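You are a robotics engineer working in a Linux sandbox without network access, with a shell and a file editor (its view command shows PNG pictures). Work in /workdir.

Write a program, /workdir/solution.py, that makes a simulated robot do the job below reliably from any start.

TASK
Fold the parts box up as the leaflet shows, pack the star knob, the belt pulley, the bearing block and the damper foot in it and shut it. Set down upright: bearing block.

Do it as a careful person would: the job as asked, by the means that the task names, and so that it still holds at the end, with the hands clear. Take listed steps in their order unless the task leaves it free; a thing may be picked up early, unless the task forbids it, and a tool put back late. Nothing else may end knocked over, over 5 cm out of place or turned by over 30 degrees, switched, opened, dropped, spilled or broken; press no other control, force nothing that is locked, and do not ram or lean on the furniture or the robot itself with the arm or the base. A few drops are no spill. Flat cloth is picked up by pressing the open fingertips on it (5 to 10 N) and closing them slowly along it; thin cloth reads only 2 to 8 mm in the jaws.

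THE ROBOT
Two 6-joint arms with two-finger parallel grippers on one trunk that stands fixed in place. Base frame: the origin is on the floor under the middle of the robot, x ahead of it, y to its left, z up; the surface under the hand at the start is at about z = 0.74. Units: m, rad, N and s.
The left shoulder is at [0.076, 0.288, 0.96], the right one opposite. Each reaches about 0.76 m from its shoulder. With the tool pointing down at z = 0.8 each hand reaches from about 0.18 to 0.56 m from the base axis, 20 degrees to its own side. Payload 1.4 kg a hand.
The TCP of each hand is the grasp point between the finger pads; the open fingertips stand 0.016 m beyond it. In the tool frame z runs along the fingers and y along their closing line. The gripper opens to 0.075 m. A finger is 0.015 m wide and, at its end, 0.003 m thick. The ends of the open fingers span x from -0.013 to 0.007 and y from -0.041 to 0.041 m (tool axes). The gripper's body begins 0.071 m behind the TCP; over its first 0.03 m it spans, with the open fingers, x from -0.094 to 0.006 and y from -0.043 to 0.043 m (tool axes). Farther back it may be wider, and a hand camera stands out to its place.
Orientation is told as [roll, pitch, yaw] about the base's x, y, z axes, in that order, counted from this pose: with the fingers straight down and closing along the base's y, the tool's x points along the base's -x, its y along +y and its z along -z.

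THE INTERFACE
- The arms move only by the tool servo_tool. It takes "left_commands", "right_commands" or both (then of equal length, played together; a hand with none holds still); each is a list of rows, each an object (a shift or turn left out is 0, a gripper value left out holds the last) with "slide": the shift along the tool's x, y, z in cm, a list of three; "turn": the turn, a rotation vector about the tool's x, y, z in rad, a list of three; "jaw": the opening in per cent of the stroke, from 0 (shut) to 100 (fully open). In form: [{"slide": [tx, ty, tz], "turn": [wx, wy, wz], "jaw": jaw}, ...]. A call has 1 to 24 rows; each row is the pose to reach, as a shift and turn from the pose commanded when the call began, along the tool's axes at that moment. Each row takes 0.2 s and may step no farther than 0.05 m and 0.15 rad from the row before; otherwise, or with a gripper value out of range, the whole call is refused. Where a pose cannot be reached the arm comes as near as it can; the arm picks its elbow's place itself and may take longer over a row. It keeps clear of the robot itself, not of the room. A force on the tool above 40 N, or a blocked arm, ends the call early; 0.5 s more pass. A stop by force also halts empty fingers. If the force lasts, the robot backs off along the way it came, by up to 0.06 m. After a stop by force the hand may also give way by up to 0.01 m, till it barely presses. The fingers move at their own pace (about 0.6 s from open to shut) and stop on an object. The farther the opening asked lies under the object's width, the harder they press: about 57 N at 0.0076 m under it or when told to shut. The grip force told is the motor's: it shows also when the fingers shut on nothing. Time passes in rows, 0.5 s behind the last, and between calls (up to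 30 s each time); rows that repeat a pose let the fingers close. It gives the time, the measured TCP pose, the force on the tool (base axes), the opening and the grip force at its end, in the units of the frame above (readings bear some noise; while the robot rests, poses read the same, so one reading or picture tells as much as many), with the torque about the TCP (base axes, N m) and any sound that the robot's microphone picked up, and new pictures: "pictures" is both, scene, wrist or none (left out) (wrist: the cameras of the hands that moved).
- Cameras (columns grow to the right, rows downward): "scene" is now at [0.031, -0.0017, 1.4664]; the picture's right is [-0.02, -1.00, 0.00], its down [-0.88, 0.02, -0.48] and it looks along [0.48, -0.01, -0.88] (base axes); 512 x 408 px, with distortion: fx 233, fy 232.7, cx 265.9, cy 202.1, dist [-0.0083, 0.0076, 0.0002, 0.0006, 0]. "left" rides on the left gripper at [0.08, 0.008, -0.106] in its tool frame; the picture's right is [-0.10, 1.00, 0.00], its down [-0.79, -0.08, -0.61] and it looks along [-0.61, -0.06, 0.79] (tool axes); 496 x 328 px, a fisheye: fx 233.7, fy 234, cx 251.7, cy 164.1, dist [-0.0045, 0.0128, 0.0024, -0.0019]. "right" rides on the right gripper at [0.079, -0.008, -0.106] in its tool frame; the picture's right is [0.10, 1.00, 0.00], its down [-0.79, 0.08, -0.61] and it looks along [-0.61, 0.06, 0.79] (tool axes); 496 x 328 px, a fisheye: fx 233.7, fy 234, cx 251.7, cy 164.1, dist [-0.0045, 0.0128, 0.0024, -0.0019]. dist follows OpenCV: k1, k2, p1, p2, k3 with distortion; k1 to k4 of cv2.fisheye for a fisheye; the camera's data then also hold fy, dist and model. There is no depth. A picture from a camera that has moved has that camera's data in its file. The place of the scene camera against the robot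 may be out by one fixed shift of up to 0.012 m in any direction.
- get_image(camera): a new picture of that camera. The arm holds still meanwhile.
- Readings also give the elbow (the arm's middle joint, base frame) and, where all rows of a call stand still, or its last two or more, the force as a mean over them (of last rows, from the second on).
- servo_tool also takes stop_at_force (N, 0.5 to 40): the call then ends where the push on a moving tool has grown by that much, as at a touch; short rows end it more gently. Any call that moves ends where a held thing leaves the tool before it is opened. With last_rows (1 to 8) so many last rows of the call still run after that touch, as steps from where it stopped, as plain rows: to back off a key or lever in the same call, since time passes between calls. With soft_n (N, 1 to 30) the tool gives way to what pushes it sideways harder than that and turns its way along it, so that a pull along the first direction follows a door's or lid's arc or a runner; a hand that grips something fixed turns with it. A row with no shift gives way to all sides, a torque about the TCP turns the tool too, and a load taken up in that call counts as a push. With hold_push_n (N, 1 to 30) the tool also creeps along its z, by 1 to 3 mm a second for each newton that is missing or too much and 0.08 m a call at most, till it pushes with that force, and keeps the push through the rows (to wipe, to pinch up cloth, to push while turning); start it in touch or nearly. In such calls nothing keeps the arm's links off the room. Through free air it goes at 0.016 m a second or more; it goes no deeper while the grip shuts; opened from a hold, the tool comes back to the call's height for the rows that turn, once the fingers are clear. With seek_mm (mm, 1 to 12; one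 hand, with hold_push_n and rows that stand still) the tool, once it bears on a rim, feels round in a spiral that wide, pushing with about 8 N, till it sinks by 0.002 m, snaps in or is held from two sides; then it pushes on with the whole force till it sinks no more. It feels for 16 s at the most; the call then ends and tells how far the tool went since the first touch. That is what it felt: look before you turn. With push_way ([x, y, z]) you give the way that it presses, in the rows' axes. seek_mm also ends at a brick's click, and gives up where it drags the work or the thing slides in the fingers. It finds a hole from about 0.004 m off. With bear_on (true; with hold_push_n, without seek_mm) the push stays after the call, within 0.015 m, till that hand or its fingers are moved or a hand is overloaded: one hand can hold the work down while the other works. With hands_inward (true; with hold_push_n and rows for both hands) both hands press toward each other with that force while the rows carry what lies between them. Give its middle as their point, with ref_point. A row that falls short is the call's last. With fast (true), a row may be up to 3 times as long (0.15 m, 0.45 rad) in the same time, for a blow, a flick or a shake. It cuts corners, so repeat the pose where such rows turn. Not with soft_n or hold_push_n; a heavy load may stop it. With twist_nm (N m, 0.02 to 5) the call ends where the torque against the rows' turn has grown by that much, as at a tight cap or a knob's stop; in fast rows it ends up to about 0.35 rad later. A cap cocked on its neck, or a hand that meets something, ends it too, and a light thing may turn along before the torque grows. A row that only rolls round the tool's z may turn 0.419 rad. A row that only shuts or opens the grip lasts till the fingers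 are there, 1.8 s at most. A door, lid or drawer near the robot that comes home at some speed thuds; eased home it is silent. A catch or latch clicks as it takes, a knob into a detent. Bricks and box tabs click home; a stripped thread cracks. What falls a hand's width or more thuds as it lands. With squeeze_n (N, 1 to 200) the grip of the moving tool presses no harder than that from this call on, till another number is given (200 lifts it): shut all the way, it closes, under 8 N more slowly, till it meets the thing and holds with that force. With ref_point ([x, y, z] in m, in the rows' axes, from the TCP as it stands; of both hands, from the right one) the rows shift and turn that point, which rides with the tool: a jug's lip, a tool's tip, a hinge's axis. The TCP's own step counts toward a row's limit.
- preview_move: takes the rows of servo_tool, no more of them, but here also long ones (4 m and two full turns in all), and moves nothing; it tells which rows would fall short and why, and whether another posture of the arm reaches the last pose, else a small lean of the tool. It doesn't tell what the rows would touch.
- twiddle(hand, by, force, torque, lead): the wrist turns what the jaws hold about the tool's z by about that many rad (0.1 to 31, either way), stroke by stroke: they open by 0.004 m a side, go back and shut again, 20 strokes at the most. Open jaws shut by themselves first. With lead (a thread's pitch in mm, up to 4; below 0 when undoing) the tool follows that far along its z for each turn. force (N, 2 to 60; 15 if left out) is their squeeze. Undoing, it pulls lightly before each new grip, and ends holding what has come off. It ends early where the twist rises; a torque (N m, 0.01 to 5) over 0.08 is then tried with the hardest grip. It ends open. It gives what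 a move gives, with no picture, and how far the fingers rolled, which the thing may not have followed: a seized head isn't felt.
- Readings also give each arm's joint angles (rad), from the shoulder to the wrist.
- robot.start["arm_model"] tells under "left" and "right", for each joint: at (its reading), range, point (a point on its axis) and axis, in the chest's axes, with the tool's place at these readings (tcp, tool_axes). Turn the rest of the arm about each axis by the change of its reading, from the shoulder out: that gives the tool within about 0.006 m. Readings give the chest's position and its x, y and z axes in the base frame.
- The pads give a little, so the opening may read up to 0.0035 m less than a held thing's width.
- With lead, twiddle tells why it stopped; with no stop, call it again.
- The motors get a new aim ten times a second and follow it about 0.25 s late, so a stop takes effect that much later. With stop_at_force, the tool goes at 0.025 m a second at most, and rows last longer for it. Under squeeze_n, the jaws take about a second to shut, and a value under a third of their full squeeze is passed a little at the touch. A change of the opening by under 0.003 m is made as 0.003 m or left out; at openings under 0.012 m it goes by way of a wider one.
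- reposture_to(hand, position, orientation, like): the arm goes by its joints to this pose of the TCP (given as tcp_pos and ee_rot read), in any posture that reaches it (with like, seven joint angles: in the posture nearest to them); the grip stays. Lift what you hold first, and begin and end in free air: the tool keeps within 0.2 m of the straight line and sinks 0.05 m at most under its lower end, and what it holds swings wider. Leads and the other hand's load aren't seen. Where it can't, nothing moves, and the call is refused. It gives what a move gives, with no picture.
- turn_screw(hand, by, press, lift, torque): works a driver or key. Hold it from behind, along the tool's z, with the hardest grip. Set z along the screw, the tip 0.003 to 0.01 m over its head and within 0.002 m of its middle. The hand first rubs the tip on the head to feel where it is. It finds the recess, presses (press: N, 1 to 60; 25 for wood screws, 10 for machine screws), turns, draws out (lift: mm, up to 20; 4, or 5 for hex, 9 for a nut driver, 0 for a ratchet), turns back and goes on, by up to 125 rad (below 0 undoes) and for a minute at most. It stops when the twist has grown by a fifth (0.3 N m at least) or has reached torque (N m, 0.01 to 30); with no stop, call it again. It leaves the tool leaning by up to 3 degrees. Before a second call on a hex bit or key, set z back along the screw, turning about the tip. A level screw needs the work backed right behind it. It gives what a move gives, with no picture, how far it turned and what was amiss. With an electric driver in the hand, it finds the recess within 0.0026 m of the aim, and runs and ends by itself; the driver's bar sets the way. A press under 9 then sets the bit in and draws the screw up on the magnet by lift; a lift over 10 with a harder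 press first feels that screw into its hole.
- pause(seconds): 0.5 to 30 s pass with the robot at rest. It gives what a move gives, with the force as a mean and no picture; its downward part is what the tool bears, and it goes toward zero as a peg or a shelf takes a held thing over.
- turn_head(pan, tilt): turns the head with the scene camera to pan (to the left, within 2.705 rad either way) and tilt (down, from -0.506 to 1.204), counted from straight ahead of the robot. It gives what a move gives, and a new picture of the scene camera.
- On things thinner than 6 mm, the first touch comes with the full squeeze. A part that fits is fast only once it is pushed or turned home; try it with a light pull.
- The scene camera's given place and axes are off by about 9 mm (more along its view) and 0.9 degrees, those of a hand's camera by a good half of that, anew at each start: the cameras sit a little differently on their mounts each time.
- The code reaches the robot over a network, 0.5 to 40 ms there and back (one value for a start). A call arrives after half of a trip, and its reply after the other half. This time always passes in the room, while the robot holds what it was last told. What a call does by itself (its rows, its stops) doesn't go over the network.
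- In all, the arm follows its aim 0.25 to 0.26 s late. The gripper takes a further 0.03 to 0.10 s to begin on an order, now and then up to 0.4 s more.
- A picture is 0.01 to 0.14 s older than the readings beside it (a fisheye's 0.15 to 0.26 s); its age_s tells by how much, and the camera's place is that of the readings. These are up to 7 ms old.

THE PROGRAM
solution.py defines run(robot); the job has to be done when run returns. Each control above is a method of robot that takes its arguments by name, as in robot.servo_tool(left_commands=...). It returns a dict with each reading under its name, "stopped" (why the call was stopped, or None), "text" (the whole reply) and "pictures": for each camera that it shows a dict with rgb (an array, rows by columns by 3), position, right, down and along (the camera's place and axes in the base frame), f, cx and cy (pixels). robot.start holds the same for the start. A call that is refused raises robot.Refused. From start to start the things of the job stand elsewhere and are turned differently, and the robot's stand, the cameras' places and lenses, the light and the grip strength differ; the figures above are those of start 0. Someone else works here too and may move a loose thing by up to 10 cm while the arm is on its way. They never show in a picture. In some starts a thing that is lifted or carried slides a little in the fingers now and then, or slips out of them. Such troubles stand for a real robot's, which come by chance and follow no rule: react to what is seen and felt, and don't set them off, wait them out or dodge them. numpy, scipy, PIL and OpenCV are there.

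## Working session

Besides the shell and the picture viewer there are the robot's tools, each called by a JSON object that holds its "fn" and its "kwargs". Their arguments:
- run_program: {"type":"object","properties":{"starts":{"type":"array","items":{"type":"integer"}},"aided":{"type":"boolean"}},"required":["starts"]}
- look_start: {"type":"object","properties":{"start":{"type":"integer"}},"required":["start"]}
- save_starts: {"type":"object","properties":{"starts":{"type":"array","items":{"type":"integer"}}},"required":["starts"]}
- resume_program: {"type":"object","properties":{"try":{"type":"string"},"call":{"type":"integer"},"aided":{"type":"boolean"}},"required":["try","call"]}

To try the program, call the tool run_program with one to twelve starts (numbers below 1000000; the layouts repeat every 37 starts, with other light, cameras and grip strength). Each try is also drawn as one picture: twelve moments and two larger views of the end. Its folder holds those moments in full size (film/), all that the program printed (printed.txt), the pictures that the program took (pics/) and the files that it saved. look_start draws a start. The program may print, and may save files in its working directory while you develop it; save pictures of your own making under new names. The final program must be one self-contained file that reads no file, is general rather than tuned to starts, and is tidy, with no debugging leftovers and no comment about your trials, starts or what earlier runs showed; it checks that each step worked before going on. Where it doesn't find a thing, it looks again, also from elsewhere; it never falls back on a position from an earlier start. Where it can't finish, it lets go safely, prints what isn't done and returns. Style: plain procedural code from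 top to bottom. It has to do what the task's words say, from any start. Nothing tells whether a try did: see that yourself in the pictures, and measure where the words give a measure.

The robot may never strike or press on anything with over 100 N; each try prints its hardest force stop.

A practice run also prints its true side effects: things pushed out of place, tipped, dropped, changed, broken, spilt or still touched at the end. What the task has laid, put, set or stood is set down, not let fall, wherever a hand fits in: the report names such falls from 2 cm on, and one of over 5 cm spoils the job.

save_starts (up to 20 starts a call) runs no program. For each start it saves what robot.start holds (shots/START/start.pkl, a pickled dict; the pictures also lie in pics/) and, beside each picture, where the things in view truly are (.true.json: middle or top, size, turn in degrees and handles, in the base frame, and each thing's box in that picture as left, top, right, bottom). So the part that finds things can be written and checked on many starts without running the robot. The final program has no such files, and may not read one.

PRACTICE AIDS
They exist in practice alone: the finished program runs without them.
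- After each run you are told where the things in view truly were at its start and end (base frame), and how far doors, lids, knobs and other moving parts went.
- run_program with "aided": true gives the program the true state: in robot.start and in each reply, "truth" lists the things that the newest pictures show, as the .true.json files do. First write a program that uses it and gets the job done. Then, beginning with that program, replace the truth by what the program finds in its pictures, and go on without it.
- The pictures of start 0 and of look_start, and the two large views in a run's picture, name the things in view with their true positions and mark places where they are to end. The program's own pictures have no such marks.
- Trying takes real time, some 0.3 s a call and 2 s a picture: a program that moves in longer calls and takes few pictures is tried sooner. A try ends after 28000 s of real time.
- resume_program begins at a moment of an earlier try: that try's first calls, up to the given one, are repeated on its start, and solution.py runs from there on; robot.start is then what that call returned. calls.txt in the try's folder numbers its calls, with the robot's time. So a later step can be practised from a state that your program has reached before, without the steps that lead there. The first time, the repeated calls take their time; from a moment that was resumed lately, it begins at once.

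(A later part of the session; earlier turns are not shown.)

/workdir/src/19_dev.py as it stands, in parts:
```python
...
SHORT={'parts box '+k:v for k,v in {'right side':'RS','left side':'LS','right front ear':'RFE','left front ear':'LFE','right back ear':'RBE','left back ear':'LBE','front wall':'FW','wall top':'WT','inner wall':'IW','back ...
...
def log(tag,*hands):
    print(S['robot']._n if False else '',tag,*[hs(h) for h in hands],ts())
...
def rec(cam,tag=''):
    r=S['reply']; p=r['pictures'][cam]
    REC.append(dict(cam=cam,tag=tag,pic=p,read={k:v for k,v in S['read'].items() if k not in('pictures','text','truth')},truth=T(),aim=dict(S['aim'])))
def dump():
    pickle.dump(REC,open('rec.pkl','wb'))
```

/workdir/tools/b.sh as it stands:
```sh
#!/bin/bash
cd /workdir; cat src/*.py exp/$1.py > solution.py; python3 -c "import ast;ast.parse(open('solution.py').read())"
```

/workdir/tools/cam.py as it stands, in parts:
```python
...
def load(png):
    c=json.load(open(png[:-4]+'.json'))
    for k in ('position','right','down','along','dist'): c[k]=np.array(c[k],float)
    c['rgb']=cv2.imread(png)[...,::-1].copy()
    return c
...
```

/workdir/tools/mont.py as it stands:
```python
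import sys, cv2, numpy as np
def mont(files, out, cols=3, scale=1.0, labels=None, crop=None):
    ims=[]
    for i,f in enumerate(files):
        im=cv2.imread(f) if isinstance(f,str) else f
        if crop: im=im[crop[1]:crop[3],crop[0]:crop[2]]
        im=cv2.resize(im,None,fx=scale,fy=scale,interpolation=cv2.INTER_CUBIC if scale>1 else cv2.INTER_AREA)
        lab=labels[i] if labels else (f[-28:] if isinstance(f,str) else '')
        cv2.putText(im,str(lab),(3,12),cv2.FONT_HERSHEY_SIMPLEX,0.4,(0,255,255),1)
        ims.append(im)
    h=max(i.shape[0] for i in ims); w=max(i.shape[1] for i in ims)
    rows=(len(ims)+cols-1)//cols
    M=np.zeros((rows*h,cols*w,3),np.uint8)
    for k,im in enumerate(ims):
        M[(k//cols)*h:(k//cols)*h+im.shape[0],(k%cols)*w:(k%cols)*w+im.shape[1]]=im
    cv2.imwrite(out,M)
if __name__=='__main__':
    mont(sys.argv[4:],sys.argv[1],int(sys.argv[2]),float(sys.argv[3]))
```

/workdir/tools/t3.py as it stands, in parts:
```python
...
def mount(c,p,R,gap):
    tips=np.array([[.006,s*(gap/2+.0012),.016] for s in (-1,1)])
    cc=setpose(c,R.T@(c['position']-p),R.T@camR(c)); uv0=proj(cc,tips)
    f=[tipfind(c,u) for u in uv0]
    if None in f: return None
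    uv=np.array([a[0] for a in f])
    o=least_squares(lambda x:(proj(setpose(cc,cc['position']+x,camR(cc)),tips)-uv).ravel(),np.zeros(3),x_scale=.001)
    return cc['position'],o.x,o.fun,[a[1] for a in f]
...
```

```bash
cd /workdir
mv src/19_dev.py src/90_dev.py
cat > src/10_motion.py <<'EOF'
import numpy as np
import cv2
from scipy.ndimage import gaussian_filter1d
from scipy.optimize import least_squares
from scipy.spatial.transform import Rotation as Rot

SIDE = {'left': 1, 'right': -1}
OTHER = {'left': 'right', 'right': 'left'}
TABLE = 740.0
DOWN = np.diag([-1.0, 1.0, -1.0])
LIMITS = np.array([[-2.583, 3.019], [-1.535, 2.059], [0.035, 3.054], [-1.535, 1.535], [0.035, 3.106], [-2.059, 2.059]])
S = {}


class Trouble(Exception):
    """A step could not be brought about."""


# ---------------------------------------------------------------- geometry

def vec(*a):
    return np.array(a, float)


def norm(v):
    return np.linalg.norm(v, axis=-1)


def unit(v):
    return np.asarray(v, float) / norm(v)[..., None]


def sin(a):
    return np.sin(np.radians(a))


def cos(a):
    return np.cos(np.radians(a))


def wrap(a):
    return (a + 180) % 360 - 180


def rx(a):
    return np.array([[1, 0, 0], [0, cos(a), -sin(a)], [0, sin(a), cos(a)]])


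def ry(a):
    return np.array([[cos(a), 0, sin(a)], [0, 1, 0], [-sin(a), 0, cos(a)]])


def rz(a):
    return np.array([[cos(a), -sin(a), 0], [sin(a), cos(a), 0], [0, 0, 1]])


def turn(v):
    return cv2.Rodrigues(np.asarray(v, float))[0]


def turn_of(R):
    return Rot.from_matrix(R).as_rotvec()


# ---------------------------------------------------------------- arms

def pose_for(hand, q):
    """Tool pose for joint angles (rad)."""
    s, d = SIDE[hand], np.degrees(q)
    base, pitch = rz(-s * d[0]), d[1] + d[2] + d[3]
    wrist = vec(20, 0, 0) + ry(d[1]) @ vec(0, 0, 264) + ry(d[1] + d[2]) @ vec(-60, 0, 245) + ry(pitch) @ vec(0, 0, 74)
    R = base @ ry(pitch) @ rx(s * (90 - d[4])) @ rz(-s * d[5])
    return vec(60, 300 * s, 960) + base @ wrist + R @ vec(44, 0, 166.3), R


def joints_for(hand, p, R):
    """Joint angles for a tool pose, and their least distance from a limit (below 0: out of reach)."""
    s = SIDE[hand]
    w = p - R @ vec(44, 0, 166.3) - vec(60, 300 * s, 960)
    az = np.arctan2(w[1], w[0])
    L = rz(-np.degrees(az)) @ R
    z = L[:, 2]
    ph = np.arctan2(z[0], z[2]) % (2 * np.pi)
    a, b = np.hypot(w[0], w[1]) - 20 - 74 * np.sin(ph), w[2] - 74 * np.cos(ph)
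    l1, l2, d = 264, np.hypot(245, 60), np.hypot(a, b)
    e = np.arccos(np.clip((d * d - l1 * l1 - l2 * l2) / (2 * l1 * l2), -1, 1))
    q2 = np.arctan2(a, b) - np.arctan2(l2 * np.sin(e), l1 + l2 * np.cos(e))
    q3 = e + np.arctan2(60, 245)
    x0 = vec(np.cos(ph), 0, -np.sin(ph))
    q = vec(-s * az, q2, q3, ph - q2 - q3, np.arccos(np.clip(-s * z[1], -1, 1)), s * np.arctan2(L[:, 1] @ x0, L[:, 0] @ x0))
    return q, min((q - LIMITS[:, 0]).min(), (LIMITS[:, 1] - q).min(), (l1 + l2 - d) / 100)


def true_pose(hand, q, cal):
    """Where the tool really is when the motors read q; cal holds joint offsets and a shift of the arm's foot."""
    p, R = pose_for(hand, q + np.radians(cal[:6]))
    return p + cal[6:9], R


def motor_pose(hand, p, R):
    """The pose to command so that the tool really gets to p, R."""
    cal = S['cal'][hand]
    q = joints_for(hand, p - cal[6:9], R)[0]
    return pose_for(hand, q - np.radians(cal[:6]))


def margin(hand, p, R):
    cal = S['cal'][hand]
    q, m = joints_for(hand, p - cal[6:9], R)
    q = q - np.radians(cal[:6])
    return min((q - LIMITS[:, 0]).min(), (LIMITS[:, 1] - q).min(), m + 0.05)


def call(name, **args):
    reply = getattr(S['robot'], name)(**args)
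    if 'left_tcp_pos' in reply:
        S['read'] = reply
    S['reply'] = reply
    return reply


def read_pose(hand):
    r = S['read']
    return vec(*r[hand + '_tcp_pos']) * 1000, Rot.from_euler('xyz', r[hand + '_ee_rot']).as_matrix() @ DOWN


def from_motor(hand, p, R):
    return true_pose(hand, joints_for(hand, p, R)[0], S['cal'][hand])


def where(hand):
    return from_motor(hand, *read_pose(hand))


def aim(hand):
    return from_motor(hand, *S['sent'][hand])


def gap(hand):
    return S['read'][hand + '_finger_gap'] * 1000


def force(hand):
    return vec(*S['read'][hand + '_wrist_force'])


def begin(robot):
    S.clear()
    S.update(robot=robot, reply=robot.start, read=robot.start, sent={}, jaw={}, cal={}, views=[], tips={}, touches=[])
    for hand in SIDE:
        S['sent'][hand], S['jaw'][hand], S['cal'][hand], S['tips'][hand] = read_pose(hand), gap(hand), np.zeros(15), []


def jump(hand, p, R):
    """Go through free air to a pose, by the joints."""
    p, R = motor_pose(hand, p, R)
    call('reposture_to', hand=hand, position=(p / 1000).tolist(), orientation=Rot.from_matrix(R @ DOWN).as_euler('xyz').tolist())
    S['sent'][hand] = p, R


def move(left=None, right=None, step=30, **options):
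    """Play lists of (position, rotation, opening) poses, None meaning unchanged; pose i of both lists is reached together."""
    ways = {h: w for h, w in (('left', left), ('right', right)) if w}
    rows = {h: [] for h in ways}
    last = {h: (*aim(h), S['jaw'][h]) for h in ways}
    for i in range(max(len(w) for w in ways.values())):
        goal = {h: [old if new is None else new for new, old in zip(w[min(i, len(w) - 1)], last[h])] for h, w in ways.items()}
        n = max(max(norm(goal[h][0] - last[h][0]) / step, norm(turn_of(last[h][1].T @ goal[h][1])) / 0.13) for h in ways)
        n = max(1, int(np.ceil(n - 1e-3)))
        for h in ways:
            (p0, R0, j0), (p1, R1, j1) = last[h], goal[h]
            w = turn_of(R0.T @ R1)
            rows[h] += [(*motor_pose(h, p0 + (p1 - p0) * t, R0 @ turn(w * t)), j0 + (j1 - j0) * t) for t in np.arange(1, n + 1) / n]
        last = goal
    for first in range(0, len(next(iter(rows.values()))), 24):
        args = dict(options)
        for h in ways:
            p0, R0 = S['sent'][h]
            part = rows[h][first:first + 24]
            args[h + '_commands'] = [{'slide': (R0.T @ (p - p0) / 10).tolist(), 'turn': turn_of(R0.T @ R).tolist(),
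                                      'jaw': float(np.clip(j / 0.75, 0, 100))} for p, R, j in part]
        reply = call('servo_tool', **args)
        for h in ways:
            p, R, S['jaw'][h] = rows[h][first:first + 24][-1]
            S['sent'][h] = read_pose(h) if reply['stopped'] else (p, R)
        if reply['stopped']:
            return False
    return True


def go(hand, *way, **options):
    return move(**{hand: list(way)}, **options)


STAY = (None, None, None)
EOF
cat > src/20_vision.py <<'EOF'


# ---------------------------------------------------------------- the box
# Box frame: origin on the table under the middle of the floor, X to the box's right, Y toward the lid.

def make_panels():
    """name: (parent, point on the hinge, way the panel runs from it, outline starting and ending at the hinge)."""
    panels = {
        'floor': (None, (0, 0), (0, 1), [(-86.5, -71.6), (86.5, -71.6), (86.5, 71.6), (-86.5, 71.6)]),
        'front': ('floor', (0, -71.6), (0, -1), [(-86.8, -71.6), (-86.8, -114.7), (86.8, -114.7), (86.8, -71.6)]),
        'rim': ('front', (0, -114.7), (0, -1), [(-83, -114.7), (-83, -121.5), (83, -121.5), (83, -114.7)]),
        'inner': ('rim', (0, -121.5), (0, -1), [(-83, -121.5), (-82, -162), (-66, -162), (-64, -165), (-32, -165), (-30, -162),
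                                                (30, -162), (32, -165), (64, -165), (66, -162), (82, -162), (83, -121.5)]),
        'back': ('floor', (0, 71.6), (0, 1), [(86.5, 71.6), (86.5, 114.8), (-86.5, 114.8), (-86.5, 71.6)]),
        'lid': ('back', (0, 114.8), (0, 1), [(81.7, 114.8), (81.7, 247.1), (-81.7, 247.1), (-81.7, 114.8)]),
        'flap': ('lid', (0, 247.1), (0, 1), [(77, 247.1), (65.5, 282), (-65.5, 282), (-77, 247.1)]),
    }
    right = {
        'side': ('floor', (86.5, 0), (1, 0), [(86.5, -68.2), (129.5, -68.2), (129.5, 68.2), (86.5, 68.2)]),
        'front ear': ('side', (108, -68.2), (0, -1), [(90.3, -68.2), (90.3, -123.5), (118, -123.5), (127.5, -104), (127.5, -68.2)]),
        'back ear': ('side', (108, 68.2), (0, 1), [(127.5, 68.2), (127.5, 100), (118, 118), (90.3, 118), (90.3, 68.2)]),
        'wing': ('lid', (81.7, 180), (1, 0), [(81.7, 122), (94, 127), (106, 141), (116.5, 160), (116.5, 226), (81.7, 241)]),
    }
    for word, s in (('right ', 1), ('left ', -1)):
        for name, (parent, at, way, outline) in right.items():
            panels[word + name] = (word + parent if parent == 'side' else parent, (s * at[0], at[1]), (s * way[0], way[1]),
                                   [(s * x, y) for x, y in outline][::s])
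    return panels


PANELS = make_panels()
UP = vec(0, 0, 1)


def frames(folds):
    """Per panel the turn and shift that take points of the flat blank to their folded place."""
    out = {}
    for name, (parent, at, way, _) in PANELS.items():
        R, t = out.get(parent, (np.eye(3), np.zeros(3)))
        own, pivot = turn(np.cross(vec(*way, 0), UP) * np.radians(folds.get(name, 0))), vec(*at, 1.5)
        out[name] = R @ own, t + R @ (pivot - own @ pivot)
    return out


def make_marks():
    """Short pieces of the dark lines on the blank: (panel, kind, middle, direction, half length)."""
    lines = []
    for name, (parent, at, way, outline) in PANELS.items():
        hinges = [(vec(*p[1]), vec(*p[2])) for p in PANELS.values() if p[0] == name]
        if parent:
            a, b = vec(*outline[0], 3), vec(*outline[-1], 3)
            if name not in ('rim', 'inner'):
                lines.append((name, 'crease', a + unit(b - a) * 6, b - unit(b - a) * 6))
            for a, b in zip(np.array(outline[:-1]), np.array(outline[1:])):
                if norm(b - a) > 12 and not any(abs((a - h) @ w) + abs((b - h) @ w) < 0.1 for h, w in hinges):
                    lines.append((name, 'edge', vec(*a, 1.5), vec(*b, 1.5)))
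    for s in (1, -1):
        lines.append(('floor', 'slot', vec(33 * s, -64.6, 2.2), vec(64 * s, -64.6, 2.2)))
    marks = []
    for name, kind, a, b in lines:
        n = max(1, round(norm(b - a) / 16))
        marks += [(name, kind, a + (b - a) * (i + 0.5) / n, unit(b - a), norm(b - a) / n / 2) for i in range(n)]
    return [np.array(column) for column in zip(*marks)]


MARKS = make_marks()


def hidden(points, eye, placed):
    """Which points lie behind some panel, seen from the eye."""
    out = np.zeros(len(points), bool)
    for name, (R, t) in placed.items():
        a, e = (points - t) @ R, (eye - t) @ R
        outline = np.array(PANELS[name][3], float)
        way = unit(np.roll(outline, -1, 0) - outline)
        if name == 'inner':
            outline, way = outline[[0, 1, 10, 11]], unit(outline[[1, 10, 11, 0]] - outline[[0, 1, 10, 11]])
        for face in (0.0, 3.0):
            share = (face - a[:, 2]) / (e[2] - a[:, 2] + 1e-9)
            hit = (a + (e - a) * share[:, None])[:, None, :2] - outline
            within = (way[:, 0] * hit[..., 1] - way[:, 1] * hit[..., 0] > -1).all(1)
            out |= within & (share * norm(e - a) > 5) & (share < 1)
    return out


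def visible_marks(folds, eye, skip=()):
    """The marks to be expected from the eye: their numbers, middles and directions."""
    placed = frames(folds)
    names, kinds, middle, way, _ = MARKS
    R, t = np.array([placed[n][0] for n in names]), np.array([placed[n][1] for n in names])
    m, d, up = np.einsum('nij,nj->ni', R, middle) + t, np.einsum('nij,nj->ni', R, way), R[:, :, 2]
    look = unit(eye - m)
    flat = np.array([abs(folds.get(n, 0)) < 12 for n in names])
    good = np.where(kinds == 'edge', (np.cross(d, up) * look).sum(1) > 0.22, flat & ((up * look).sum(1) > 0.3))
    good &= ~hidden(m, eye, placed) & ~np.isin(names, list(skip)) & (abs((d * look).sum(1)) < 0.93)
    return np.nonzero(good)[0], m[good], d[good]


# ---------------------------------------------------------------- cameras

def camera_of(pic):
    return pic['position'] * 1000, np.stack([pic['right'], pic['down'], pic['along']], 1)


def project(pic, cam, points):
    q = (points - cam[0]) @ cam[1]
    x, y, z, k = q[..., 0], q[..., 1], q[..., 2], pic['dist']
    if pic['model'] == 'fisheye':
        r = np.hypot(x, y) + 1e-9
        t = np.arctan2(r, z)
        t2 = np.minimum(t * t, 2.5)
        d = t * (1 + t2 * (k[0] + t2 * (k[1] + t2 * (k[2] + t2 * k[3])))) / r
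        a, b = x * d, y * d
    else:
        x, y = x / np.maximum(z, 1), y / np.maximum(z, 1)
        r2 = np.minimum(x * x + y * y, 4)
        d = 1 + r2 * (k[0] + r2 * (k[1] + r2 * k[4]))
        a = x * d + 2 * k[2] * x * y + k[3] * (r2 + 2 * x * x)
        b = y * d + k[2] * (r2 + 2 * y * y) + 2 * k[3] * x * y
    return np.stack([pic['f'] * a + pic['cx'], pic['fy'] * b + pic['cy']], -1)


def sample(image, uv, how=cv2.INTER_LINEAR):
    flat = uv.reshape(uv.shape[0], -1, 2).astype(np.float32)
    return cv2.remap(image, flat[..., 0], flat[..., 1], how).reshape(uv.shape[:-1] + image.shape[2:])


def prepare(pic):
    """Add the log brightness and a mask of what may be card or table (not gripper, robot or lens rim)."""
    if 'light' not in pic:
        rgb = pic['rgb'].astype(np.float32)
        soft = cv2.GaussianBlur(rgb, (0, 0), 0.8)
        level = np.percentile(soft[..., 0], 75)
        warm = (soft[..., 0] - soft[..., 2] > 0.16 * soft[..., 0]) & (soft[..., 0] > 0.3 * level)
        warm = cv2.morphologyEx(warm.astype(np.uint8), cv2.MORPH_CLOSE, cv2.getStructuringElement(cv2.MORPH_ELLIPSE, (9, 9)))
        pic['light'] = np.log(np.maximum(rgb.mean(2), 0.25 * level))
        pic['free'] = cv2.erode(warm, np.ones((3, 3), np.uint8), borderValue=0)
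    return pic


def find_marks(pic, cam, folds, reach, skip=()):
    """Search across each expected mark, up to reach mm, for a dark line. Gives numbers, picture points and normals."""
    ids, m, d = visible_marks(folds, cam[0], skip)
    centre = project(pic, cam, m)
    inside = sample(pic['free'], centre[None], cv2.INTER_NEAREST)[0] > 0 if len(ids) else np.zeros(0, bool)
    ids, m, d, centre = ids[inside], m[inside], d[inside], centre[inside]
    if not len(ids):
        return ids, centre, centre, 0
    along = project(pic, cam, m[:, None] + d[:, None] * (MARKS[4][ids, None] * np.linspace(-0.9, 0.9, 11))[..., None])
    normal = unit((along[:, -1] - along[:, 0])[:, ::-1] * [-1, 1])
    pixel = np.clip(pic['f'] / norm(m - cam[0]), 0.55, 2.0)
    steps = np.arange(-2 * reach - 12, 2 * reach + 13) / 2
    uv = along[:, None] + steps[None, :, None, None] * (normal * pixel[:, None])[:, None, None]
    profile = sample(pic['light'], uv).mean(2)
    free = cv2.erode(sample(pic['free'], uv, cv2.INTER_NEAREST).min(2), np.ones((1, 13), np.uint8))
    ridge = gaussian_filter1d(profile, 3.0, axis=1, order=2, mode='nearest') * 9
    crease = (MARKS[1][ids] == 'crease')[:, None]
    slope = abs(gaussian_filter1d(profile, 3.0, axis=1, order=1, mode='nearest')) * 3
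    worth = np.where(crease, np.minimum(ridge, 0.07 - ridge), ridge - 0.012) - 0.4 * slope
    peak = (ridge > np.roll(ridge, 1, 1)) & (ridge >= np.roll(ridge, -1, 1)) & (free > 0) & (abs(steps) <= reach)
    worth = np.where(peak, worth * np.exp(-0.5 * (steps / reach) ** 2), 0)
    i, j = np.arange(len(ids)), np.clip(worth.argmax(1), 1, len(steps) - 2)
    a, b, c = ridge[i, j - 1], ridge[i, j], ridge[i, j + 1]
    offset = steps[j] + 0.25 * (a - c) / np.minimum(a - 2 * b + c, -1e-9)
    good = worth[i, j] > 0.004
    return ids[good], (centre + normal * (offset * pixel)[:, None])[good], normal[good], len(ids)


def mark_places(folds, ids):
    placed, out = frames(folds), np.zeros((len(ids), 3))
    for name in set(MARKS[0][ids]):
        own = MARKS[0][ids] == name
        out[own] = MARKS[2][ids[own]] @ placed[name][0].T + placed[name][1]
    return out


def top_view_ridges(pic, cam, xs, ys):
    """The picture laid onto the card's plane: second derivatives of the brightness (xx, xy, yy) and where they are valid."""
    X, Y = np.meshgrid(xs, ys)
    uv = project(pic, cam, np.stack([X, Y, 0 * X + 2.5], -1))
    light = cv2.GaussianBlur(sample(pic['light'], uv), (0, 0), 1.0)
    free = cv2.erode(sample(pic['free'], uv, cv2.INTER_NEAREST), np.ones((5, 5), np.uint8))
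    return [cv2.Sobel(light, cv2.CV_32F, i, 2 - i) * free / 4 for i in (2, 1, 0)], free


def shift_search(pic, cam, folds, spread):
    """A camera place, within spread mm and a few degrees of cam, from which the flat marks lie on dark lines."""
    ids, m, d = visible_marks(folds, cam[0])
    low = m[:, 2] < 4
    ids, m, d = ids[low], m[low], d[low]
    n, best = int(spread / 2), (-1, cam)
    xs, ys = np.arange(-140 - 2 * n, 141 + 2 * n, 2.0), np.arange(-170 - 2 * n, 291 + 2 * n, 2.0)
    templates = np.zeros((2, 231, 141), np.float32)
    for mid, way, half in zip(m, d, MARKS[4][ids]):
        if abs(way[:2]).max() > 0.99:
            a, b = [tuple(np.round((mid[:2] + way[:2] * half * s + [140, 170]) / 2).astype(int)) for s in (1, -1)]
            cv2.line(templates[int(abs(way[0]) > 0.5)], a, b, 1, 1)
    templates = [cv2.GaussianBlur(t, (0, 0), 1.2) for t in templates]
    for yaw in np.arange(-4, 5) * spread / 25:
        for scale in 1 + np.arange(-2, 3) * spread / 1500:
            tried = rz(yaw) @ cam[0] * [1, 1, scale], rz(yaw) @ cam[1]
            (xx, _, yy), _ = top_view_ridges(pic, tried, xs, ys)
            ridges = cv2.blur(xx, (1, 7)), cv2.blur(yy, (7, 1))
            score = sum(cv2.matchTemplate(np.clip(r, -0.004, 0.016), t, cv2.TM_CCORR) for r, t in zip(ridges, templates))
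            row, column = np.unravel_index(score.argmax(), score.shape)
            if score.max() > best[0]:
                best = score.max(), (tried[0] - vec(column - n, row - n, 0) * 2, tried[1])
    return best[1]


def fit_view(pic, cam, folds, reach, slack, loose=(), skip=()):
    """Fit the camera's place in the box frame, and the loose folds, to the dark lines in a picture.

    slack is how far (mm, degrees) cam may be off. Gives a dict with the camera, the folds and how well they are known.
    """
    prepare(pic)
    pivot = cam[0] + cam[1][:, 2] * 150
    scale = vec(*[slack[0]] * 3, *[slack[1]] * 3, *[10] * len(loose))

    def unpack(x):
        R = turn(np.radians(x[3:6]))
        return (pivot + R @ (cam[0] - pivot) + x[:3], R @ cam[1]), {**folds, **{n: folds.get(n, 0) + a for n, a in zip(loose, x[6:])}}

    x = np.zeros(len(scale))
    for far in [r for r in (12, 10, 8, 6, 5, 4, 3, 3, 2) if r <= reach]:
        ids, uv, normal, expected = find_marks(pic, *unpack(x), far, skip)
        if len(ids) < 6:
            return {'cam': cam, 'folds': folds, 'count': 0, 'share': 0, 'seen': {}}
        noise = max(1, far / 3) * np.hypot(0.25, 0.35 * pic['f'] / norm(mark_places(folds, ids) - cam[0]))
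        fixed = mark_places(folds, ids)

        def misses(x):
            c, f = unpack(x)
            return ((project(pic, c, mark_places(f, ids) if loose else fixed) - uv) * normal).sum(1) / noise

        for _ in range(4):
            e = misses(x)
            J = np.stack([(misses(x + step) - e) / 0.01 for step in np.eye(len(x)) * 0.01], 1)
            w = 1 / (1 + e * e / 2)
            info = J.T @ (J * w[:, None])
            x = x - np.linalg.solve(info + np.diag(scale ** -2), J.T @ (w * e) + x / scale ** 2)
    agree = abs(misses(x)) < 2
    c, f = unpack(x)
    cov = np.linalg.inv(info + np.diag((scale * 10) ** -2))
    return {'cam': c, 'folds': f, 'pivot': pivot + x[:3], 'cov': cov[:6, :6], 'count': int(agree.sum()), 'share': agree.sum() / expected,
            'seen': {n: int((MARKS[0][ids[agree]] == n).sum()) for n in PANELS}}
EOF
cat > src/30_calib.py <<'EOF'


# ---------------------------------------------------------------- calibration
# Per arm: six joint offsets (degrees), the shift of its foot, and the shift and turn of its camera.

CAL_SPREAD = vec(1.0, 1.5, 1.5, 3, 2.5, 2.5, 3, 2, 1, 8, 4, 12, 0.4, 0.4, 0.4)


def box_frame(box):
    return vec(box[0], box[1], TABLE), rz(box[2])


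def mounted(mount, cal):
    return mount[0] + cal[9:12], turn(np.radians(cal[12:15])) @ mount[1]


def expected_camera(view, cal, box):
    """The place of a hand's camera in the box frame."""
    (p, R), (m, M), (c, B) = true_pose(view['hand'], view['q'], cal), mounted(view['mount'], cal), box_frame(box)
    return B.T @ (p + R @ m - c), B.T @ R @ M


def view_of(hand, pic):
    (p, R), (c, C) = read_pose(hand), camera_of(pic)
    return {'hand': hand, 'pic': pic, 'q': joints_for(hand, p, R)[0], 'mount': (R.T @ (c - p), R.T @ C), 'gap': gap(hand)}


def tip_points(opening):
    return np.array([[TIP[0], s * (opening / 2 + TIP[1]), TIP[2]] for s in (-1, 1)])


TIP = (6.0, 2.6, 16.0)


def note_fingertips(view):
    """Find the two open fingertips in a hand's picture; they tell where its camera sits."""
    pic, found = view['pic'], []
    for u, v in project(pic, view['mount'], tip_points(view['gap'])):
        x0, y0 = int(u) - 32, int(v) - 30
        patch = cv2.resize(pic['rgb'][y0:y0 + 70, x0:x0 + 64, 0].astype(np.float32), None, fx=4, fy=4, interpolation=cv2.INTER_CUBIC)
        dark, bright = np.percentile(patch, [2, 70])
        labels = cv2.connectedComponents((patch < (dark + bright) / 2).astype(np.uint8))[1]
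        lowest = labels[-1][labels[-1] > 0]
        if bright < 2 * dark or not len(lowest):
            return
        rows, columns = np.nonzero(labels == np.bincount(lowest).argmax())
        end = (rows > rows.min() + 4) & (rows < rows.min() + 16)
        if rows.min() < 8 or not 20 < end.sum() < 350 or np.ptp(columns[end]) > 40:
            return
        found.append([x0 + (columns[end].mean() + 0.5) / 4 - 0.5, y0 + (rows.min() + 0.5) / 4 - 0.5])
    S['tips'][view['hand']].append((view, np.array(found)))


def view_misses(view, cal, box):
    """How far a fitted camera lies from the expected one, in units of what it may."""
    (p, R), fit = expected_camera(view, cal, box), view['fit']
    D = R @ fit['cam'][1].T
    shift = p + D @ (fit['pivot'] - fit['cam'][0]) - fit['pivot']
    return view['weight'] @ np.r_[shift, np.degrees(cv2.Rodrigues(D)[0].ravel())]


def keep_view(view):
    """File a fitted view under the box's present place."""
    cov = view['fit']['cov'] + np.diag(vec(0.8, 0.8, 0.6, 0.25, 0.25, 0.25) ** 2)
    view['weight'], view['place'] = np.linalg.inv(np.linalg.cholesky(cov)), len(S['places']) - 1
    S['views'].append(view)


def calibrate():
    """Fit both arms' errors and the box's places to all views, fingertips and touches."""
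    def unpack(x):
        return {'left': x[:15], 'right': x[15:30]}, x[30:].reshape(-1, 3)

    def terms():
        own = {'left': np.arange(15), 'right': np.arange(15, 30)}
        for view in S['views']:
            yield np.r_[own[view['hand']], 30 + 3 * view['place'] + np.arange(3)], lambda y, v=view: view_misses(v, y[:15], y[15:])
        for hand in SIDE:
            for view, uv in S['tips'][hand][-8:]:
                yield own[hand], lambda y, v=view, uv=uv: (project(v['pic'], mounted(v['mount'], y), tip_points(v['gap'])) - uv).ravel() / 1.2
        for hand, q, corners, height in S['touches']:
            def low(y, hand=hand, q=q, corners=corners, height=height):
                p, R = true_pose(hand, q, y)
                return vec((p[2] + (corners @ R[2]).min() - height) / 0.7)
            yield own[hand], low

    x = np.r_[S['cal']['left'], S['cal']['right'], np.ravel(S['places'])]
    centre = np.r_[np.zeros(30), x[30:]]
    spread = np.r_[CAL_SPREAD, CAL_SPREAD, [30, 30, 10] * len(S['places'])]
    for rounds in range(6):
        H, g = np.diag(spread ** -2.0), (x - centre) / spread ** 2
        for ids, misses in terms():
            e = misses(x[ids])
            J = np.stack([(misses(x[ids] + step) - e) / 0.01 for step in np.eye(len(ids)) * 0.01], 1)
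            w = 1 / (1 + (e @ e) / len(e) / (4 if rounds > 1 else 100))
            H[np.ix_(ids, ids)] += w * J.T @ J
            g[ids] += w * J.T @ e
        change = np.linalg.solve(H, g)
        x = x - change
        if rounds > 1 and abs(change).max() < 0.1:
            break
    S['cal'], places = unpack(x)
    S['places'] = list(places)
EOF
cat > tools/lib.py <<'EOF'
import glob as _g, sys, pickle, time
sys.path.insert(0,'/workdir/tools')
for _f in sorted(_g.glob('/workdir/src/*.py')): exec(compile(open(_f).read(),_f,'exec'))
from mont import mont
def tb(Tr):
    b=Tr['parts box']; a=np.radians(b['yaw'])
    ys=[(np.arctan2(t['axis'][1],t['axis'][0])-a+np.pi/4)%(np.pi/2)-np.pi/4 for n,t in Tr.items() if SHORT.get(n) in('RS','LS','FW','BW','WT','IW')]
    return vec(b['centre'][0]*1000,b['centre'][1]*1000,np.degrees(a+(np.mean(ys) if ys else 0)))
def draw(pic,cam,folds,k=2,col=(0,255,0),im=None):
    if im is None: im=cv2.resize(pic['rgb'][...,::-1],None,fx=k,fy=k,interpolation=cv2.INTER_CUBIC)
    ids,m,d=visible_marks(folds,cam[0])
    for mm,dd,h in zip(m,d,MARKS[4][ids]):
        a,b=(project(pic,cam,np.array([mm-dd*h*.4,mm+dd*h*.4]))+.5)*k-.5
        cv2.line(im,tuple((a*16).astype(int)),tuple((b*16).astype(int)),col,1,cv2.LINE_AA,4)
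    return im
EOF
cat > tools/t4.py <<'EOF'
from lib import *
class Rb: pass
for run in sys.argv[1:]:
    R=pickle.load(open(run+'/rec.pkl','rb')); rb=Rb(); rb.start=R[0]['read']; begin(rb)
    tr=tb(R[0]['truth']); S['places']=[tr.copy()]
    V=[]
    for r in R:
        if r['cam']=='scene': continue
        S['read']=r['read']; v=view_of(r['cam'],r['pic']); V.append(v)
        if v['gap']>70: note_fingertips(v)
    calibrate(); t0=time.time(); cnt={'left':0,'right':0}
    for v in V:
        h=v['hand']; cam=expected_camera(v,S['cal'][h],S['places'][-1])
        if cnt[h]<3: v['fit']=fit_view(v['pic'],shift_search(prepare(v['pic']),cam,{},40),{},10,(20,4))
        else: v['fit']=fit_view(v['pic'],cam,{},6,(5,1))
        f=v['fit']; v['ok']=f['count']>25 and f['share']>.55
        if v['ok']: keep_view(v); cnt[h]+=1; calibrate() if cnt[h]<8 else None
    calibrate()
    print(run,time.time()-t0,'box err',S['places'][0]-tr,[(v['fit']['count'],round(v['fit']['share']*100)) for v in V])
    for h in SIDE:
        E=[]
        for v in S['views']:
            if v['hand']==h: E.append(np.linalg.solve(v['weight'],view_misses(v,S['cal'][h],S['places'][0])))
        print(h,len(S['tips'][h]),len(E),S['cal'][h],np.sqrt(np.mean(np.square(E),0))*[1,1,1,10,10,10],'tips',np.median([(project(v['pic'],mounted(v['mount'],S['cal'][h]),tip_points(v['gap']))-uv).ravel() for v,uv in S['tips'][h]],0))
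    pickle.dump((S['cal'],S['places'][0]-tr),open(f'/workdir/v/cal{run.split("start")[1]}.pkl','wb'))
EOF
python3 tools/t4.py runs/010_start27 runs/010_start32 runs/010_start12
```

```text
runs/010_start27 7.373804807662964 box err [-3.3 -7.5 -1.7] [(64, 80), (101, 94), (54, 92), (74, 75), (63, 85), (84, 84), (53, 80), (71, 90), (56, 85), (38, 73), (62, 79), (51, 77), (66, 82), (54, 82), (82, 80), (82, 90), (65, 79), (55, 80), (81, 77), (41, 73), (61, 84), (62, 82), (74, 87), (94, 84), (60, 80), (63, 83), (75, 87), (59, 84), (53, 74), (82, 80), (73, 82), (47, 81), (69, 79), (58, 94), (77, 93), (81, 92), (82, 81), (51, 81), (60, 82), (48, 84), (56, 81), (78, 87), (67, 85), (55, 86), (81, 84), (42, 84)]
left 11 23 [  2.4  -0.2   0.7  -3.    2.    0.9  -3.    0.7   2.2   8.1   0.5 -14.7  -0.5  -0.2  -0.1] [1.  0.9 0.9 2.  2.7 2.1] tips [-0.4 -0.2  0.3 -0.5]
right 11 23 [-1.1  0.7 -0.2  4.   1.6 -1.9  3.  -0.7 -0.4  8.7 -1.9 -3.2  0.  -0.4 -0.5] [1.2 1.  0.9 2.6 1.9 1.8] tips [-1.4 -1.3  0.9 -0.5]
runs/010_start32 6.894008159637451 box err [-0.8 -7.4 -1.7] [(74, 81), (59, 67), (52, 80), (79, 69), (63, 86), (67, 87), (85, 72), (63, 72), (73, 89), (69, 88), (58, 85), (70, 86), (57, 75), (51, 81), (71, 91), (57, 68), (93, 79), (58, 89), (84, 94), (60, 70), (72, 81), (55, 76), (59, 86), (62, 77), (56, 84), (54, 86), (47, 82), (60, 87), (77, 81), (38, 68), (52, 84), (84, 80), (53, 71), (69, 80), (51, 65), (52, 91), (65, 81), (70, 84), (50, 88), (63, 59), (62, 83), (46, 66), (75, 86), (49, 86), (87, 93), (34, 85)]
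left 11 23 [ 0.8  0.   0.5 -2.4 -1.6 -4.2 -2.1  0.1  1.6  1.1  0.7  8.   0.1  0.  -0.4] [0.9 0.8 0.9 2.6 2.6 1.7] tips [-0.2 -0.4 -0.  -0.7]
right 11 23 [-1.7  1.  -0.4  3.   0.1  2.6  2.1 -0.1  0.1 -7.9  0.4 11.7  0.2 -0.3 -0.5] [1.1 1.1 1.2 2.4 2.  3. ] tips [-0.9 -0.2 -0.5 -0.1]
runs/010_start12 7.061233758926392 box err [-2.6 -3.2 -1. ] [(69, 83), (81, 87), (54, 84), (80, 78), (60, 81), (58, 82), (86, 80), (50, 85), (72, 88), (78, 92), (61, 88), (61, 84), (61, 79), (49, 83), (62, 84), (44, 79), (81, 76), (60, 85), (78, 88), (62, 81), (61, 82), (66, 87), (66, 72), (62, 84), (54, 82), (62, 84), (45, 78), (66, 90), (65, 78), (67, 74), (60, 86), (61, 88), (59, 76), (54, 68), (62, 82), (90, 85), (90, 84), (75, 81), (67, 79), (81, 79), (58, 92), (66, 88), (45, 88), (69, 87), (59, 84), (85, 79)]
left 10 23 [  0.6   0.2   0.1  -0.8  -0.4  -1.2  -1.1   1.5   0.8   6.3  -3.2 -14.6  -0.3  -0.3  -0. ] [0.8 0.7 0.8 2.4 2.3 1.5] tips [ 0.2 -0.4 -0.2 -0.8]
right 11 23 [-0.7  0.2  0.8  1.1  0.3  0.7  1.1 -1.6  0.5 -6.   3.3  2.2 -0.1  0.4 -0.5] [1.1 0.9 1.3 2.2 2.3 2.1] tips [-0.8 -0.7 -0.2 -0.3]
```

```bash
cd /workdir
cat > src/90_dev.py <<'EOF'


# ---- dev only
import pickle
np.set_printoptions(precision=1, suppress=True, linewidth=170)
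SHORT={'parts box '+k:v for k,v in {'right side':'RS','left side':'LS','right front ear':'RFE','left front ear':'LFE','right back ear':'RBE','left back ear':'LBE','front wall':'FW','wall top':'WT','inner wall':'IW','back wall':'BW','lid':'LID','lid flap':'FL','left lid wing':'LW','right lid wing':'RW'}.items()}
def T():
    return {t['name']:t for t in S['reply'].get('truth',[])}
def tbox():
    b=T()['parts box']; a=np.radians(b['yaw'])
    ys=[(np.arctan2(t['axis'][1],t['axis'][0])-a+np.pi/4)%(np.pi/2)-np.pi/4 for n,t in T().items() if SHORT.get(n) in('RS','LS','FW','BW')]
    return vec(b['centre'][0]*1000,b['centre'][1]*1000,np.degrees(a+(np.mean(ys) if ys else 0)))+S.get('err',0)
def ts():
    t=T(); b=t.get('parts box')
    s=f"[{b['centre'][0]*1000:.0f} {b['centre'][1]*1000:.0f} {b['yaw']:.0f}"+(f" z{b['centre'][2]*1000:.0f} t{b['tilt']}" if b['tilt'] else '')+'] ' if b else ''
    return s+' '.join(f"{v}{t[k]['now']:.0f}" for k,v in SHORT.items() if k in t and abs(t[k]['now'])>0.4)
def hs(h):
    p,R=where(h); a,A=aim(h); B=rz(S['places'][-1][2])
    return f"{h[0]} e{B.T@(p-a)} F{np.round(B.T@force(h)).astype(int)} g{gap(h):.0f}"
def log(tag,*hands):
    snd=[f'{k}:{v}' for k,v in S['reply'].items() if 'sound' in k or 'hear' in k]
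    print(tag,*[hs(h) for h in hands],ts(),*snd,'STOP:'+S['reply']['stopped'][:90] if S['reply'].get('stopped') else '')
REC=[]
def rec(cam,tag=''):
    r=S['reply']; p=r['pictures'][cam]
    REC.append(dict(cam=cam,tag=tag,pic={k:v for k,v in p.items() if k not in('light','free')},read={k:v for k,v in S['read'].items() if k not in('pictures','text','truth')},truth=T(),cal=dict(S['cal']),box=S['places'][-1].copy()))
def dump():
    pickle.dump(REC,open('rec.pkl','wb'))
def dev_begin(robot,n):
    begin(robot)
    S['cal'],S['err']=pickle.load(open(f'/workdir/v/cal{n}.pkl','rb'))
    S['places']=[tbox()]
def P(pt,R,f=(0,0,16),jaw=None):
    c,B=box_frame(S['places'][-1]); R=B@R@DOWN
    return (c+B@vec(*pt)-R@vec(*f),R,jaw)
def tip(h,f=(0,0,16)):
    c,B=box_frame(S['places'][-1]); p,R=where(h)
    return B.T@(p+R@vec(*f)-c)
EOF
cat > exp/e2.py <<'EOF'
def run(robot):
    dev_begin(robot,27)
    RL=ry(-15)@rz(90)
    go('left',P((-45,0,60),RL,jaw=0),P((-45,0,0),RL),step=20); log('hold','left'); print(tip('left'))
    R=ry(20)@rz(90); f=(0,-15,16)
    go('right',P((142,0,60),R,f,30),P((142,0,12),R,f))
    go('right',P((142,0,-10),R,f),step=4,stop_at_force=5); log('touch','right')
    z0=tip('right',f)[2]; print('z0',z0)
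    for x,z in [(132,-1),(128,-1),(125,-1),(124,3),(123,6),(122,10),(118,18),(110,25),(100,28),(90,30),(86,32),(130,40)]:
        go('right',P((x,0,z0+z),R,f),step=4,pictures='wrist'); log((x,z),'right')
    def push(a,r=33):
        return P((86.5+r*cos(a)+1.5*sin(a),0,z0+1+r*sin(a)-1.5*cos(a)),ry(max(0,20-(a-70)) if a>70 else 20)@rz(90),f)
    for top in (100,115,130,150):
        go('right',push(30),*[push(a) for a in range(40,top+1,5)],step=10,pictures='wrist'); log(('push',top),'right')
        go('right',*[push(a) for a in range(top,29,-10)],step=10,pictures='wrist'); log('free','right')
        call('pause',seconds=5); call('get_image',camera='right'); log('wait')
EOF
tools/b.sh e2
```

```text
(no output)
```

{"fn": "run_program", "kwargs": {"starts": [27], "aided": true}}

```text
start 27: the program ran to its end; ended at 73 s after 31 calls; force stops 0; side effects: order box is still touched; picture: runs/011_start27/film.png
truly, at the start (base frame, m): parts box middle [0.356, 0.091, 0.741], turned -85.0 degrees; star knob middle [0.448, -0.259, 0.756], turned 90.0 degrees; parts box inside top [0.357, 0.091, 0.743], turned -85.0 degrees; belt pulley middle [0.448, -0.187, 0.755], turned 90.0 degrees; bearing block middle [0.35, -0.259, 0.758], turned 180.0 degrees; damper foot middle [0.35, -0.187, 0.756], turned 90.0 degrees; parts box front wall middle [0.263, 0.083, 0.741], turned to -0.0 degrees (shut 90.0, open 0.0); parts box wall top middle [0.238, 0.08, 0.741], turned to -0.0 degrees (shut 90.0, open 0.0); parts box inner wall middle [0.214, 0.078, 0.741], turned to -0.0 degrees (shut 90.0, open 0.0); parts box right front ear middle [0.271, -0.025, 0.741], turned to -0.0 degrees (shut 90.0, open 0.0); parts box right side middle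 [0.366, -0.016, 0.741], turned to 0.0 degrees (shut 90.0, open 0.0); parts box left front ear middle [0.251, 0.19, 0.741], turned to -0.0 degrees (shut 90.0, open 0.0); parts box left side middle [0.346, 0.199, 0.741], turned to 0.0 degrees (shut 90.0, open 0.0); parts box back wall middle [0.448, 0.1, 0.741], turned to -0.0 degrees (shut 90.0, open 0.0); parts box right back ear middle [0.458, -0.008, 0.741], turned to 0.0 degrees (shut 90.0, open 0.0); order tray middle [0.398, -0.223, 0.747], turned 90.0 degrees
truly, at the end (base frame, m): parts box middle [0.355, 0.091, 0.741], turned -85.0 degrees; star knob middle [0.448, -0.259, 0.756], turned 90.0 degrees; parts box inside top [0.357, 0.091, 0.743], turned -85.0 degrees; belt pulley middle [0.448, -0.187, 0.755], turned 90.0 degrees; bearing block middle [0.35, -0.259, 0.758], turned 180.0 degrees; damper foot middle [0.35, -0.187, 0.756], turned 90.0 degrees; parts box right side middle [0.365, -0.017, 0.741], turned to -0.0 degrees (shut 90.0, open 0.0); parts box left side middle [0.345, 0.199, 0.741], turned to 0.0 degrees (shut 90.0, open 0.0); parts box right back ear middle [0.458, -0.008, 0.742], turned to 0.0 degrees (shut 90.0, open 0.0); parts box right front ear middle [0.271, -0.025, 0.742], turned to 0.0 degrees (shut 90.0, open 0.0); parts box front wall middle [0.263, 0.082, 0.742], turned to 0.0 degrees (shut 90.0, open 0.0); parts box back wall middle [0.448, 0.1, 0.741], turned to -0.0 degrees (shut 90.0, open 0.0); parts box left back ear middle [0.438, 0.207, 0.741], turned to 0.0 degrees (shut 90.0, open 0.0); parts box left front ear middle [0.251, 0.19, 0.741], turned to -0.0 degrees (shut 90.0, open 0.0); parts box wall top middle [0.238, 0.08, 0.742], turned to -0.0 degrees (shut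 90.0, open 0.0); parts box inner wall middle [0.213, 0.078, 0.741], turned to -0.0 degrees (shut 90.0, open 0.0)
truly, parts that move: parts box front wall turns from 90 (shut) to 0 (open) degrees: -0 at the start, -0 to -0 on the way, 0 at the end; parts box wall top turns from 90 (shut) to 0 (open) degrees: -0 at the start, -0 to -0 on the way, -0 at the end; parts box inner wall turns from 90 (shut) to 0 (open) degrees: -0 at the start, -0 to -0 on the way, -0 at the end; parts box right front ear turns from 90 (shut) to 0 (open) degrees: -0 at the start, -0 to -0 on the way, 0 at the end; parts box right side turns from 90 (shut) to 0 (open) degrees: 0 at the start, 0 to 0 on the way, -0 at the end; parts box left front ear turns from 90 (shut) to 0 (open) degrees: -0 at the start, -0 to -0 on the way, -0 at the end; parts box left side turns from 90 (shut) to 0 (open) degrees: 0 at the start, 0 to 0 on the way, 0 at the end; parts box back wall turns from 90 (shut) to 0 (open) degrees: -0 at the start, -0 to -0 on the way, -0 at the end
hold l e[-0.6 -0.6  2.2] F[-1 -1  5] g0 [356 91 -85]  
[-45.6  -0.5   2.1]
touch r e[0. 0. 0.] F[0 0 1] g30 [356 91 -85]  STOP:stopped in row 6 (right hand): the force on the tool changed by as much as was asked; the 
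z0 0.9609914467804401
(132, -1) r e[ 5.1 -0.4 -0. ] F[ 3 -1  5] g30 [356 91 -85]  
(128, -1) r e[ 8.1 -0.9 -0.2] F[ 6 -1  8] g30 [356 91 -85]  
(125, -1) r e[10.5 -0.8 -0.3] F[7 0 9] g30 [356 91 -85]  
(124, 3) r e[ 4.  -1.5 -1.8] F[ 3 -3  1] g30 [356 91 -85]  
(123, 6) r e[ 4.3 -1.4 -3.2] F[ 1  2 -1] g30 [356 91 -85]  
(122, 10) r e[ 1.4 -1.2 -3.6] F[ 0 -1 -2] g30 [356 91 -85]  
(118, 18) r e[ 1.3  0.1 -3.3] F[ 0  1 -1] g30 [356 91 -85]  
(110, 25) r e[-0.1  0.  -3.1] F[ 0  0 -1] g30 [356 91 -85]  
(100, 28) r e[-0.3  0.9  0. ] F[ 2 -3  1] g30 [356 91 -85]  
(90, 30) r e[-0.4  0.6 -0. ] F[ 0 -2  0] g30 [356 91 -85]  
(86, 32) r e[-0.4  0.4  0.5] F[ 2 -2  0] g30 [356 91 -85]  
(130, 40) r e[-0.6  0.4 -2.2] F[-2  1 -1] g30 [356 91 -85]  
('push', 100) r e[-1.4 -0.3 -0.4] F[ 3 -2  1] g30 [356 91 -85]  
free r e[ 0.1 -0.1  0.6] F[-1 -1  1] g30 [356 91 -85]  
wait [356 91 -85]  
('push', 115) r e[-1.3  0.3 -0.1] F[ 4 -3  1] g30 [356 91 -85]  
free r e[-0.3 -0.2  0.4] F[0 1 0] g30 [355 91 -85]  
wait [355 91 -85]  
('push', 130) r e[-2.1 -0.   0.5] F[ 4 -3  1] g30 [355 91 -85]  
free r e[-0.5 -0.7 -0.1] F[ 0 -1  2] g30 [355 91 -85]  
wait [355 91 -85]  
('push', 150) r e[-0.9  0.6 -0.5] F[ 4 -3  0] g30 [355 91 -85]  
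free r e[-0.3 -0.4  0.3] F[-1  0  1] g30 [355 91 -85]  
wait [355 91 -85]
```

```bash
cd /workdir; cat > exp/e4.py <<'EOF'
def run(robot):
    dev_begin(robot,27); D=[]; rng=np.random.default_rng(0)
    def g(h,*w,tag=0,**k):
        q0=joints_for(h,*read_pose(h))[0]
        ok=go(h,*w,**k); r=S['read']
        if ok: D.append((h,tag,q0,joints_for(h,*S['sent'][h])[0],joints_for(h,*read_pose(h))[0],np.r_[r[h+'_wrist_force'],r[h+'_wrist_torque']]))
    for h,x in (('left',-170),('right',165)):
        R=ry(15*np.sign(x))@rz(90)
        g(h,P((x,0,60),R,jaw=0))
        for i in range(30):
            g(h,P(vec(x,0,60)+rng.uniform(-25,25,3),R@turn(rng.uniform(-.2,.2,3))),STAY)
        g(h,P((x,0,30),R),P((x,0,-7),R))
        for i in range(25):
            g(h,P(vec(x,0,-9)+rng.uniform(-1,1,3)*[8,8,2],R@turn(rng.uniform(-.02,.02,3))),STAY,tag=1)
        g(h,P((x,0,60),R))
    pickle.dump(D,open('d.pkl','wb'))
EOF
tools/b.sh e4
```

```text
(no output)
```

{"fn": "run_program", "kwargs": {"starts": [27], "aided": true}}

```text
start 27: the program ran to its end; ended at 133 s after 116 calls; force stops 0; side effects: none; picture: runs/012_start27/film.png
truly, at the start (base frame, m): parts box middle [0.356, 0.091, 0.741], turned -85.0 degrees; star knob middle [0.448, -0.259, 0.756], turned 90.0 degrees; parts box inside top [0.357, 0.091, 0.743], turned -85.0 degrees; belt pulley middle [0.448, -0.187, 0.755], turned 90.0 degrees; bearing block middle [0.35, -0.259, 0.758], turned 180.0 degrees; damper foot middle [0.35, -0.187, 0.756], turned 90.0 degrees; parts box front wall middle [0.263, 0.083, 0.741], turned to -0.0 degrees (shut 90.0, open 0.0); parts box wall top middle [0.238, 0.08, 0.741], turned to -0.0 degrees (shut 90.0, open 0.0); parts box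 inner wall middle [0.214, 0.078, 0.741], turned to -0.0 degrees (shut 90.0, open 0.0); parts box right front ear middle [0.271, -0.025, 0.741], turned to -0.0 degrees (shut 90.0, open 0.0); parts box right side middle [0.366, -0.016, 0.741], turned to 0.0 degrees (shut 90.0, open 0.0); parts box left front ear middle [0.251, 0.19, 0.741], turned to -0.0 degrees (shut 90.0, open 0.0); parts box left side middle [0.346, 0.199, 0.741], turned to 0.0 degrees (shut 90.0, open 0.0); parts box back wall middle [0.448, 0.1, 0.741], turned to -0.0 degrees (shut 90.0, open 0.0); parts box right back ear middle [0.458, -0.008, 0.741], turned to 0.0 degrees (shut 90.0, open 0.0); order tray middle [0.398, -0.223, 0.747], turned 90.0 degrees
truly, at the end (base frame, m): parts box middle [0.356, 0.091, 0.741], turned -85.0 degrees; star knob middle [0.448, -0.259, 0.756], turned 90.0 degrees; parts box inside top [0.357, 0.091, 0.743], turned -85.0 degrees; belt pulley middle [0.448, -0.187, 0.755], turned 90.0 degrees; bearing block middle [0.35, -0.259, 0.758], turned 180.0 degrees; damper foot middle [0.35, -0.187, 0.756], turned 90.0 degrees; parts box right side middle [0.366, -0.016, 0.741], turned to 0.0 degrees (shut 90.0, open 0.0); parts box left side middle [0.346, 0.199, 0.741], turned to 0.0 degrees (shut 90.0, open 0.0); parts box right back ear middle [0.458, -0.008, 0.741], turned to 0.0 degrees (shut 90.0, open 0.0); parts box right front ear middle [0.271, -0.025, 0.741], turned to -0.0 degrees (shut 90.0, open 0.0); parts box left back ear middle [0.438, 0.207, 0.741], turned to 0.0 degrees (shut 90.0, open 0.0); parts box left front ear middle [0.251, 0.19, 0.741], turned to -0.0 degrees (shut 90.0, open 0.0); order tray middle [0.398, -0.223, 0.747], turned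 90.0 degrees; parts box front wall middle [0.263, 0.083, 0.741], turned to -0.0 degrees (shut 90.0, open 0.0); parts box back wall middle [0.448, 0.1, 0.741], turned to -0.0 degrees (shut 90.0, open 0.0); parts box right lid wing middle [0.548, 0.011, 0.741], turned to 0.0 degrees (shut 90.0, open 0.0)
truly, parts that move: parts box front wall turns from 90 (shut) to 0 (open) degrees: -0 at the start, -0 to -0 on the way, -0 at the end; parts box wall top turns from 90 (shut) to 0 (open) degrees: -0 at the start, -0 to -0 on the way, -0 at the end; parts box inner wall turns from 90 (shut) to 0 (open) degrees: -0 at the start, -0 to -0 on the way, -0 at the end; parts box right front ear turns from 90 (shut) to 0 (open) degrees: -0 at the start, -0 to -0 on the way, -0 at the end; parts box right side turns from 90 (shut) to 0 (open) degrees: 0 at the start, 0 to 0 on the way, 0 at the end; parts box left front ear turns from 90 (shut) to 0 (open) degrees: -0 at the start, -0 to -0 on the way, -0 at the end; parts box left side turns from 90 (shut) to 0 (open) degrees: 0 at the start, 0 to 0 on the way, 0 at the end; parts box back wall turns from 90 (shut) to 0 (open) degrees: -0 at the start, -0 to -0 on the way, -0 at the end
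```

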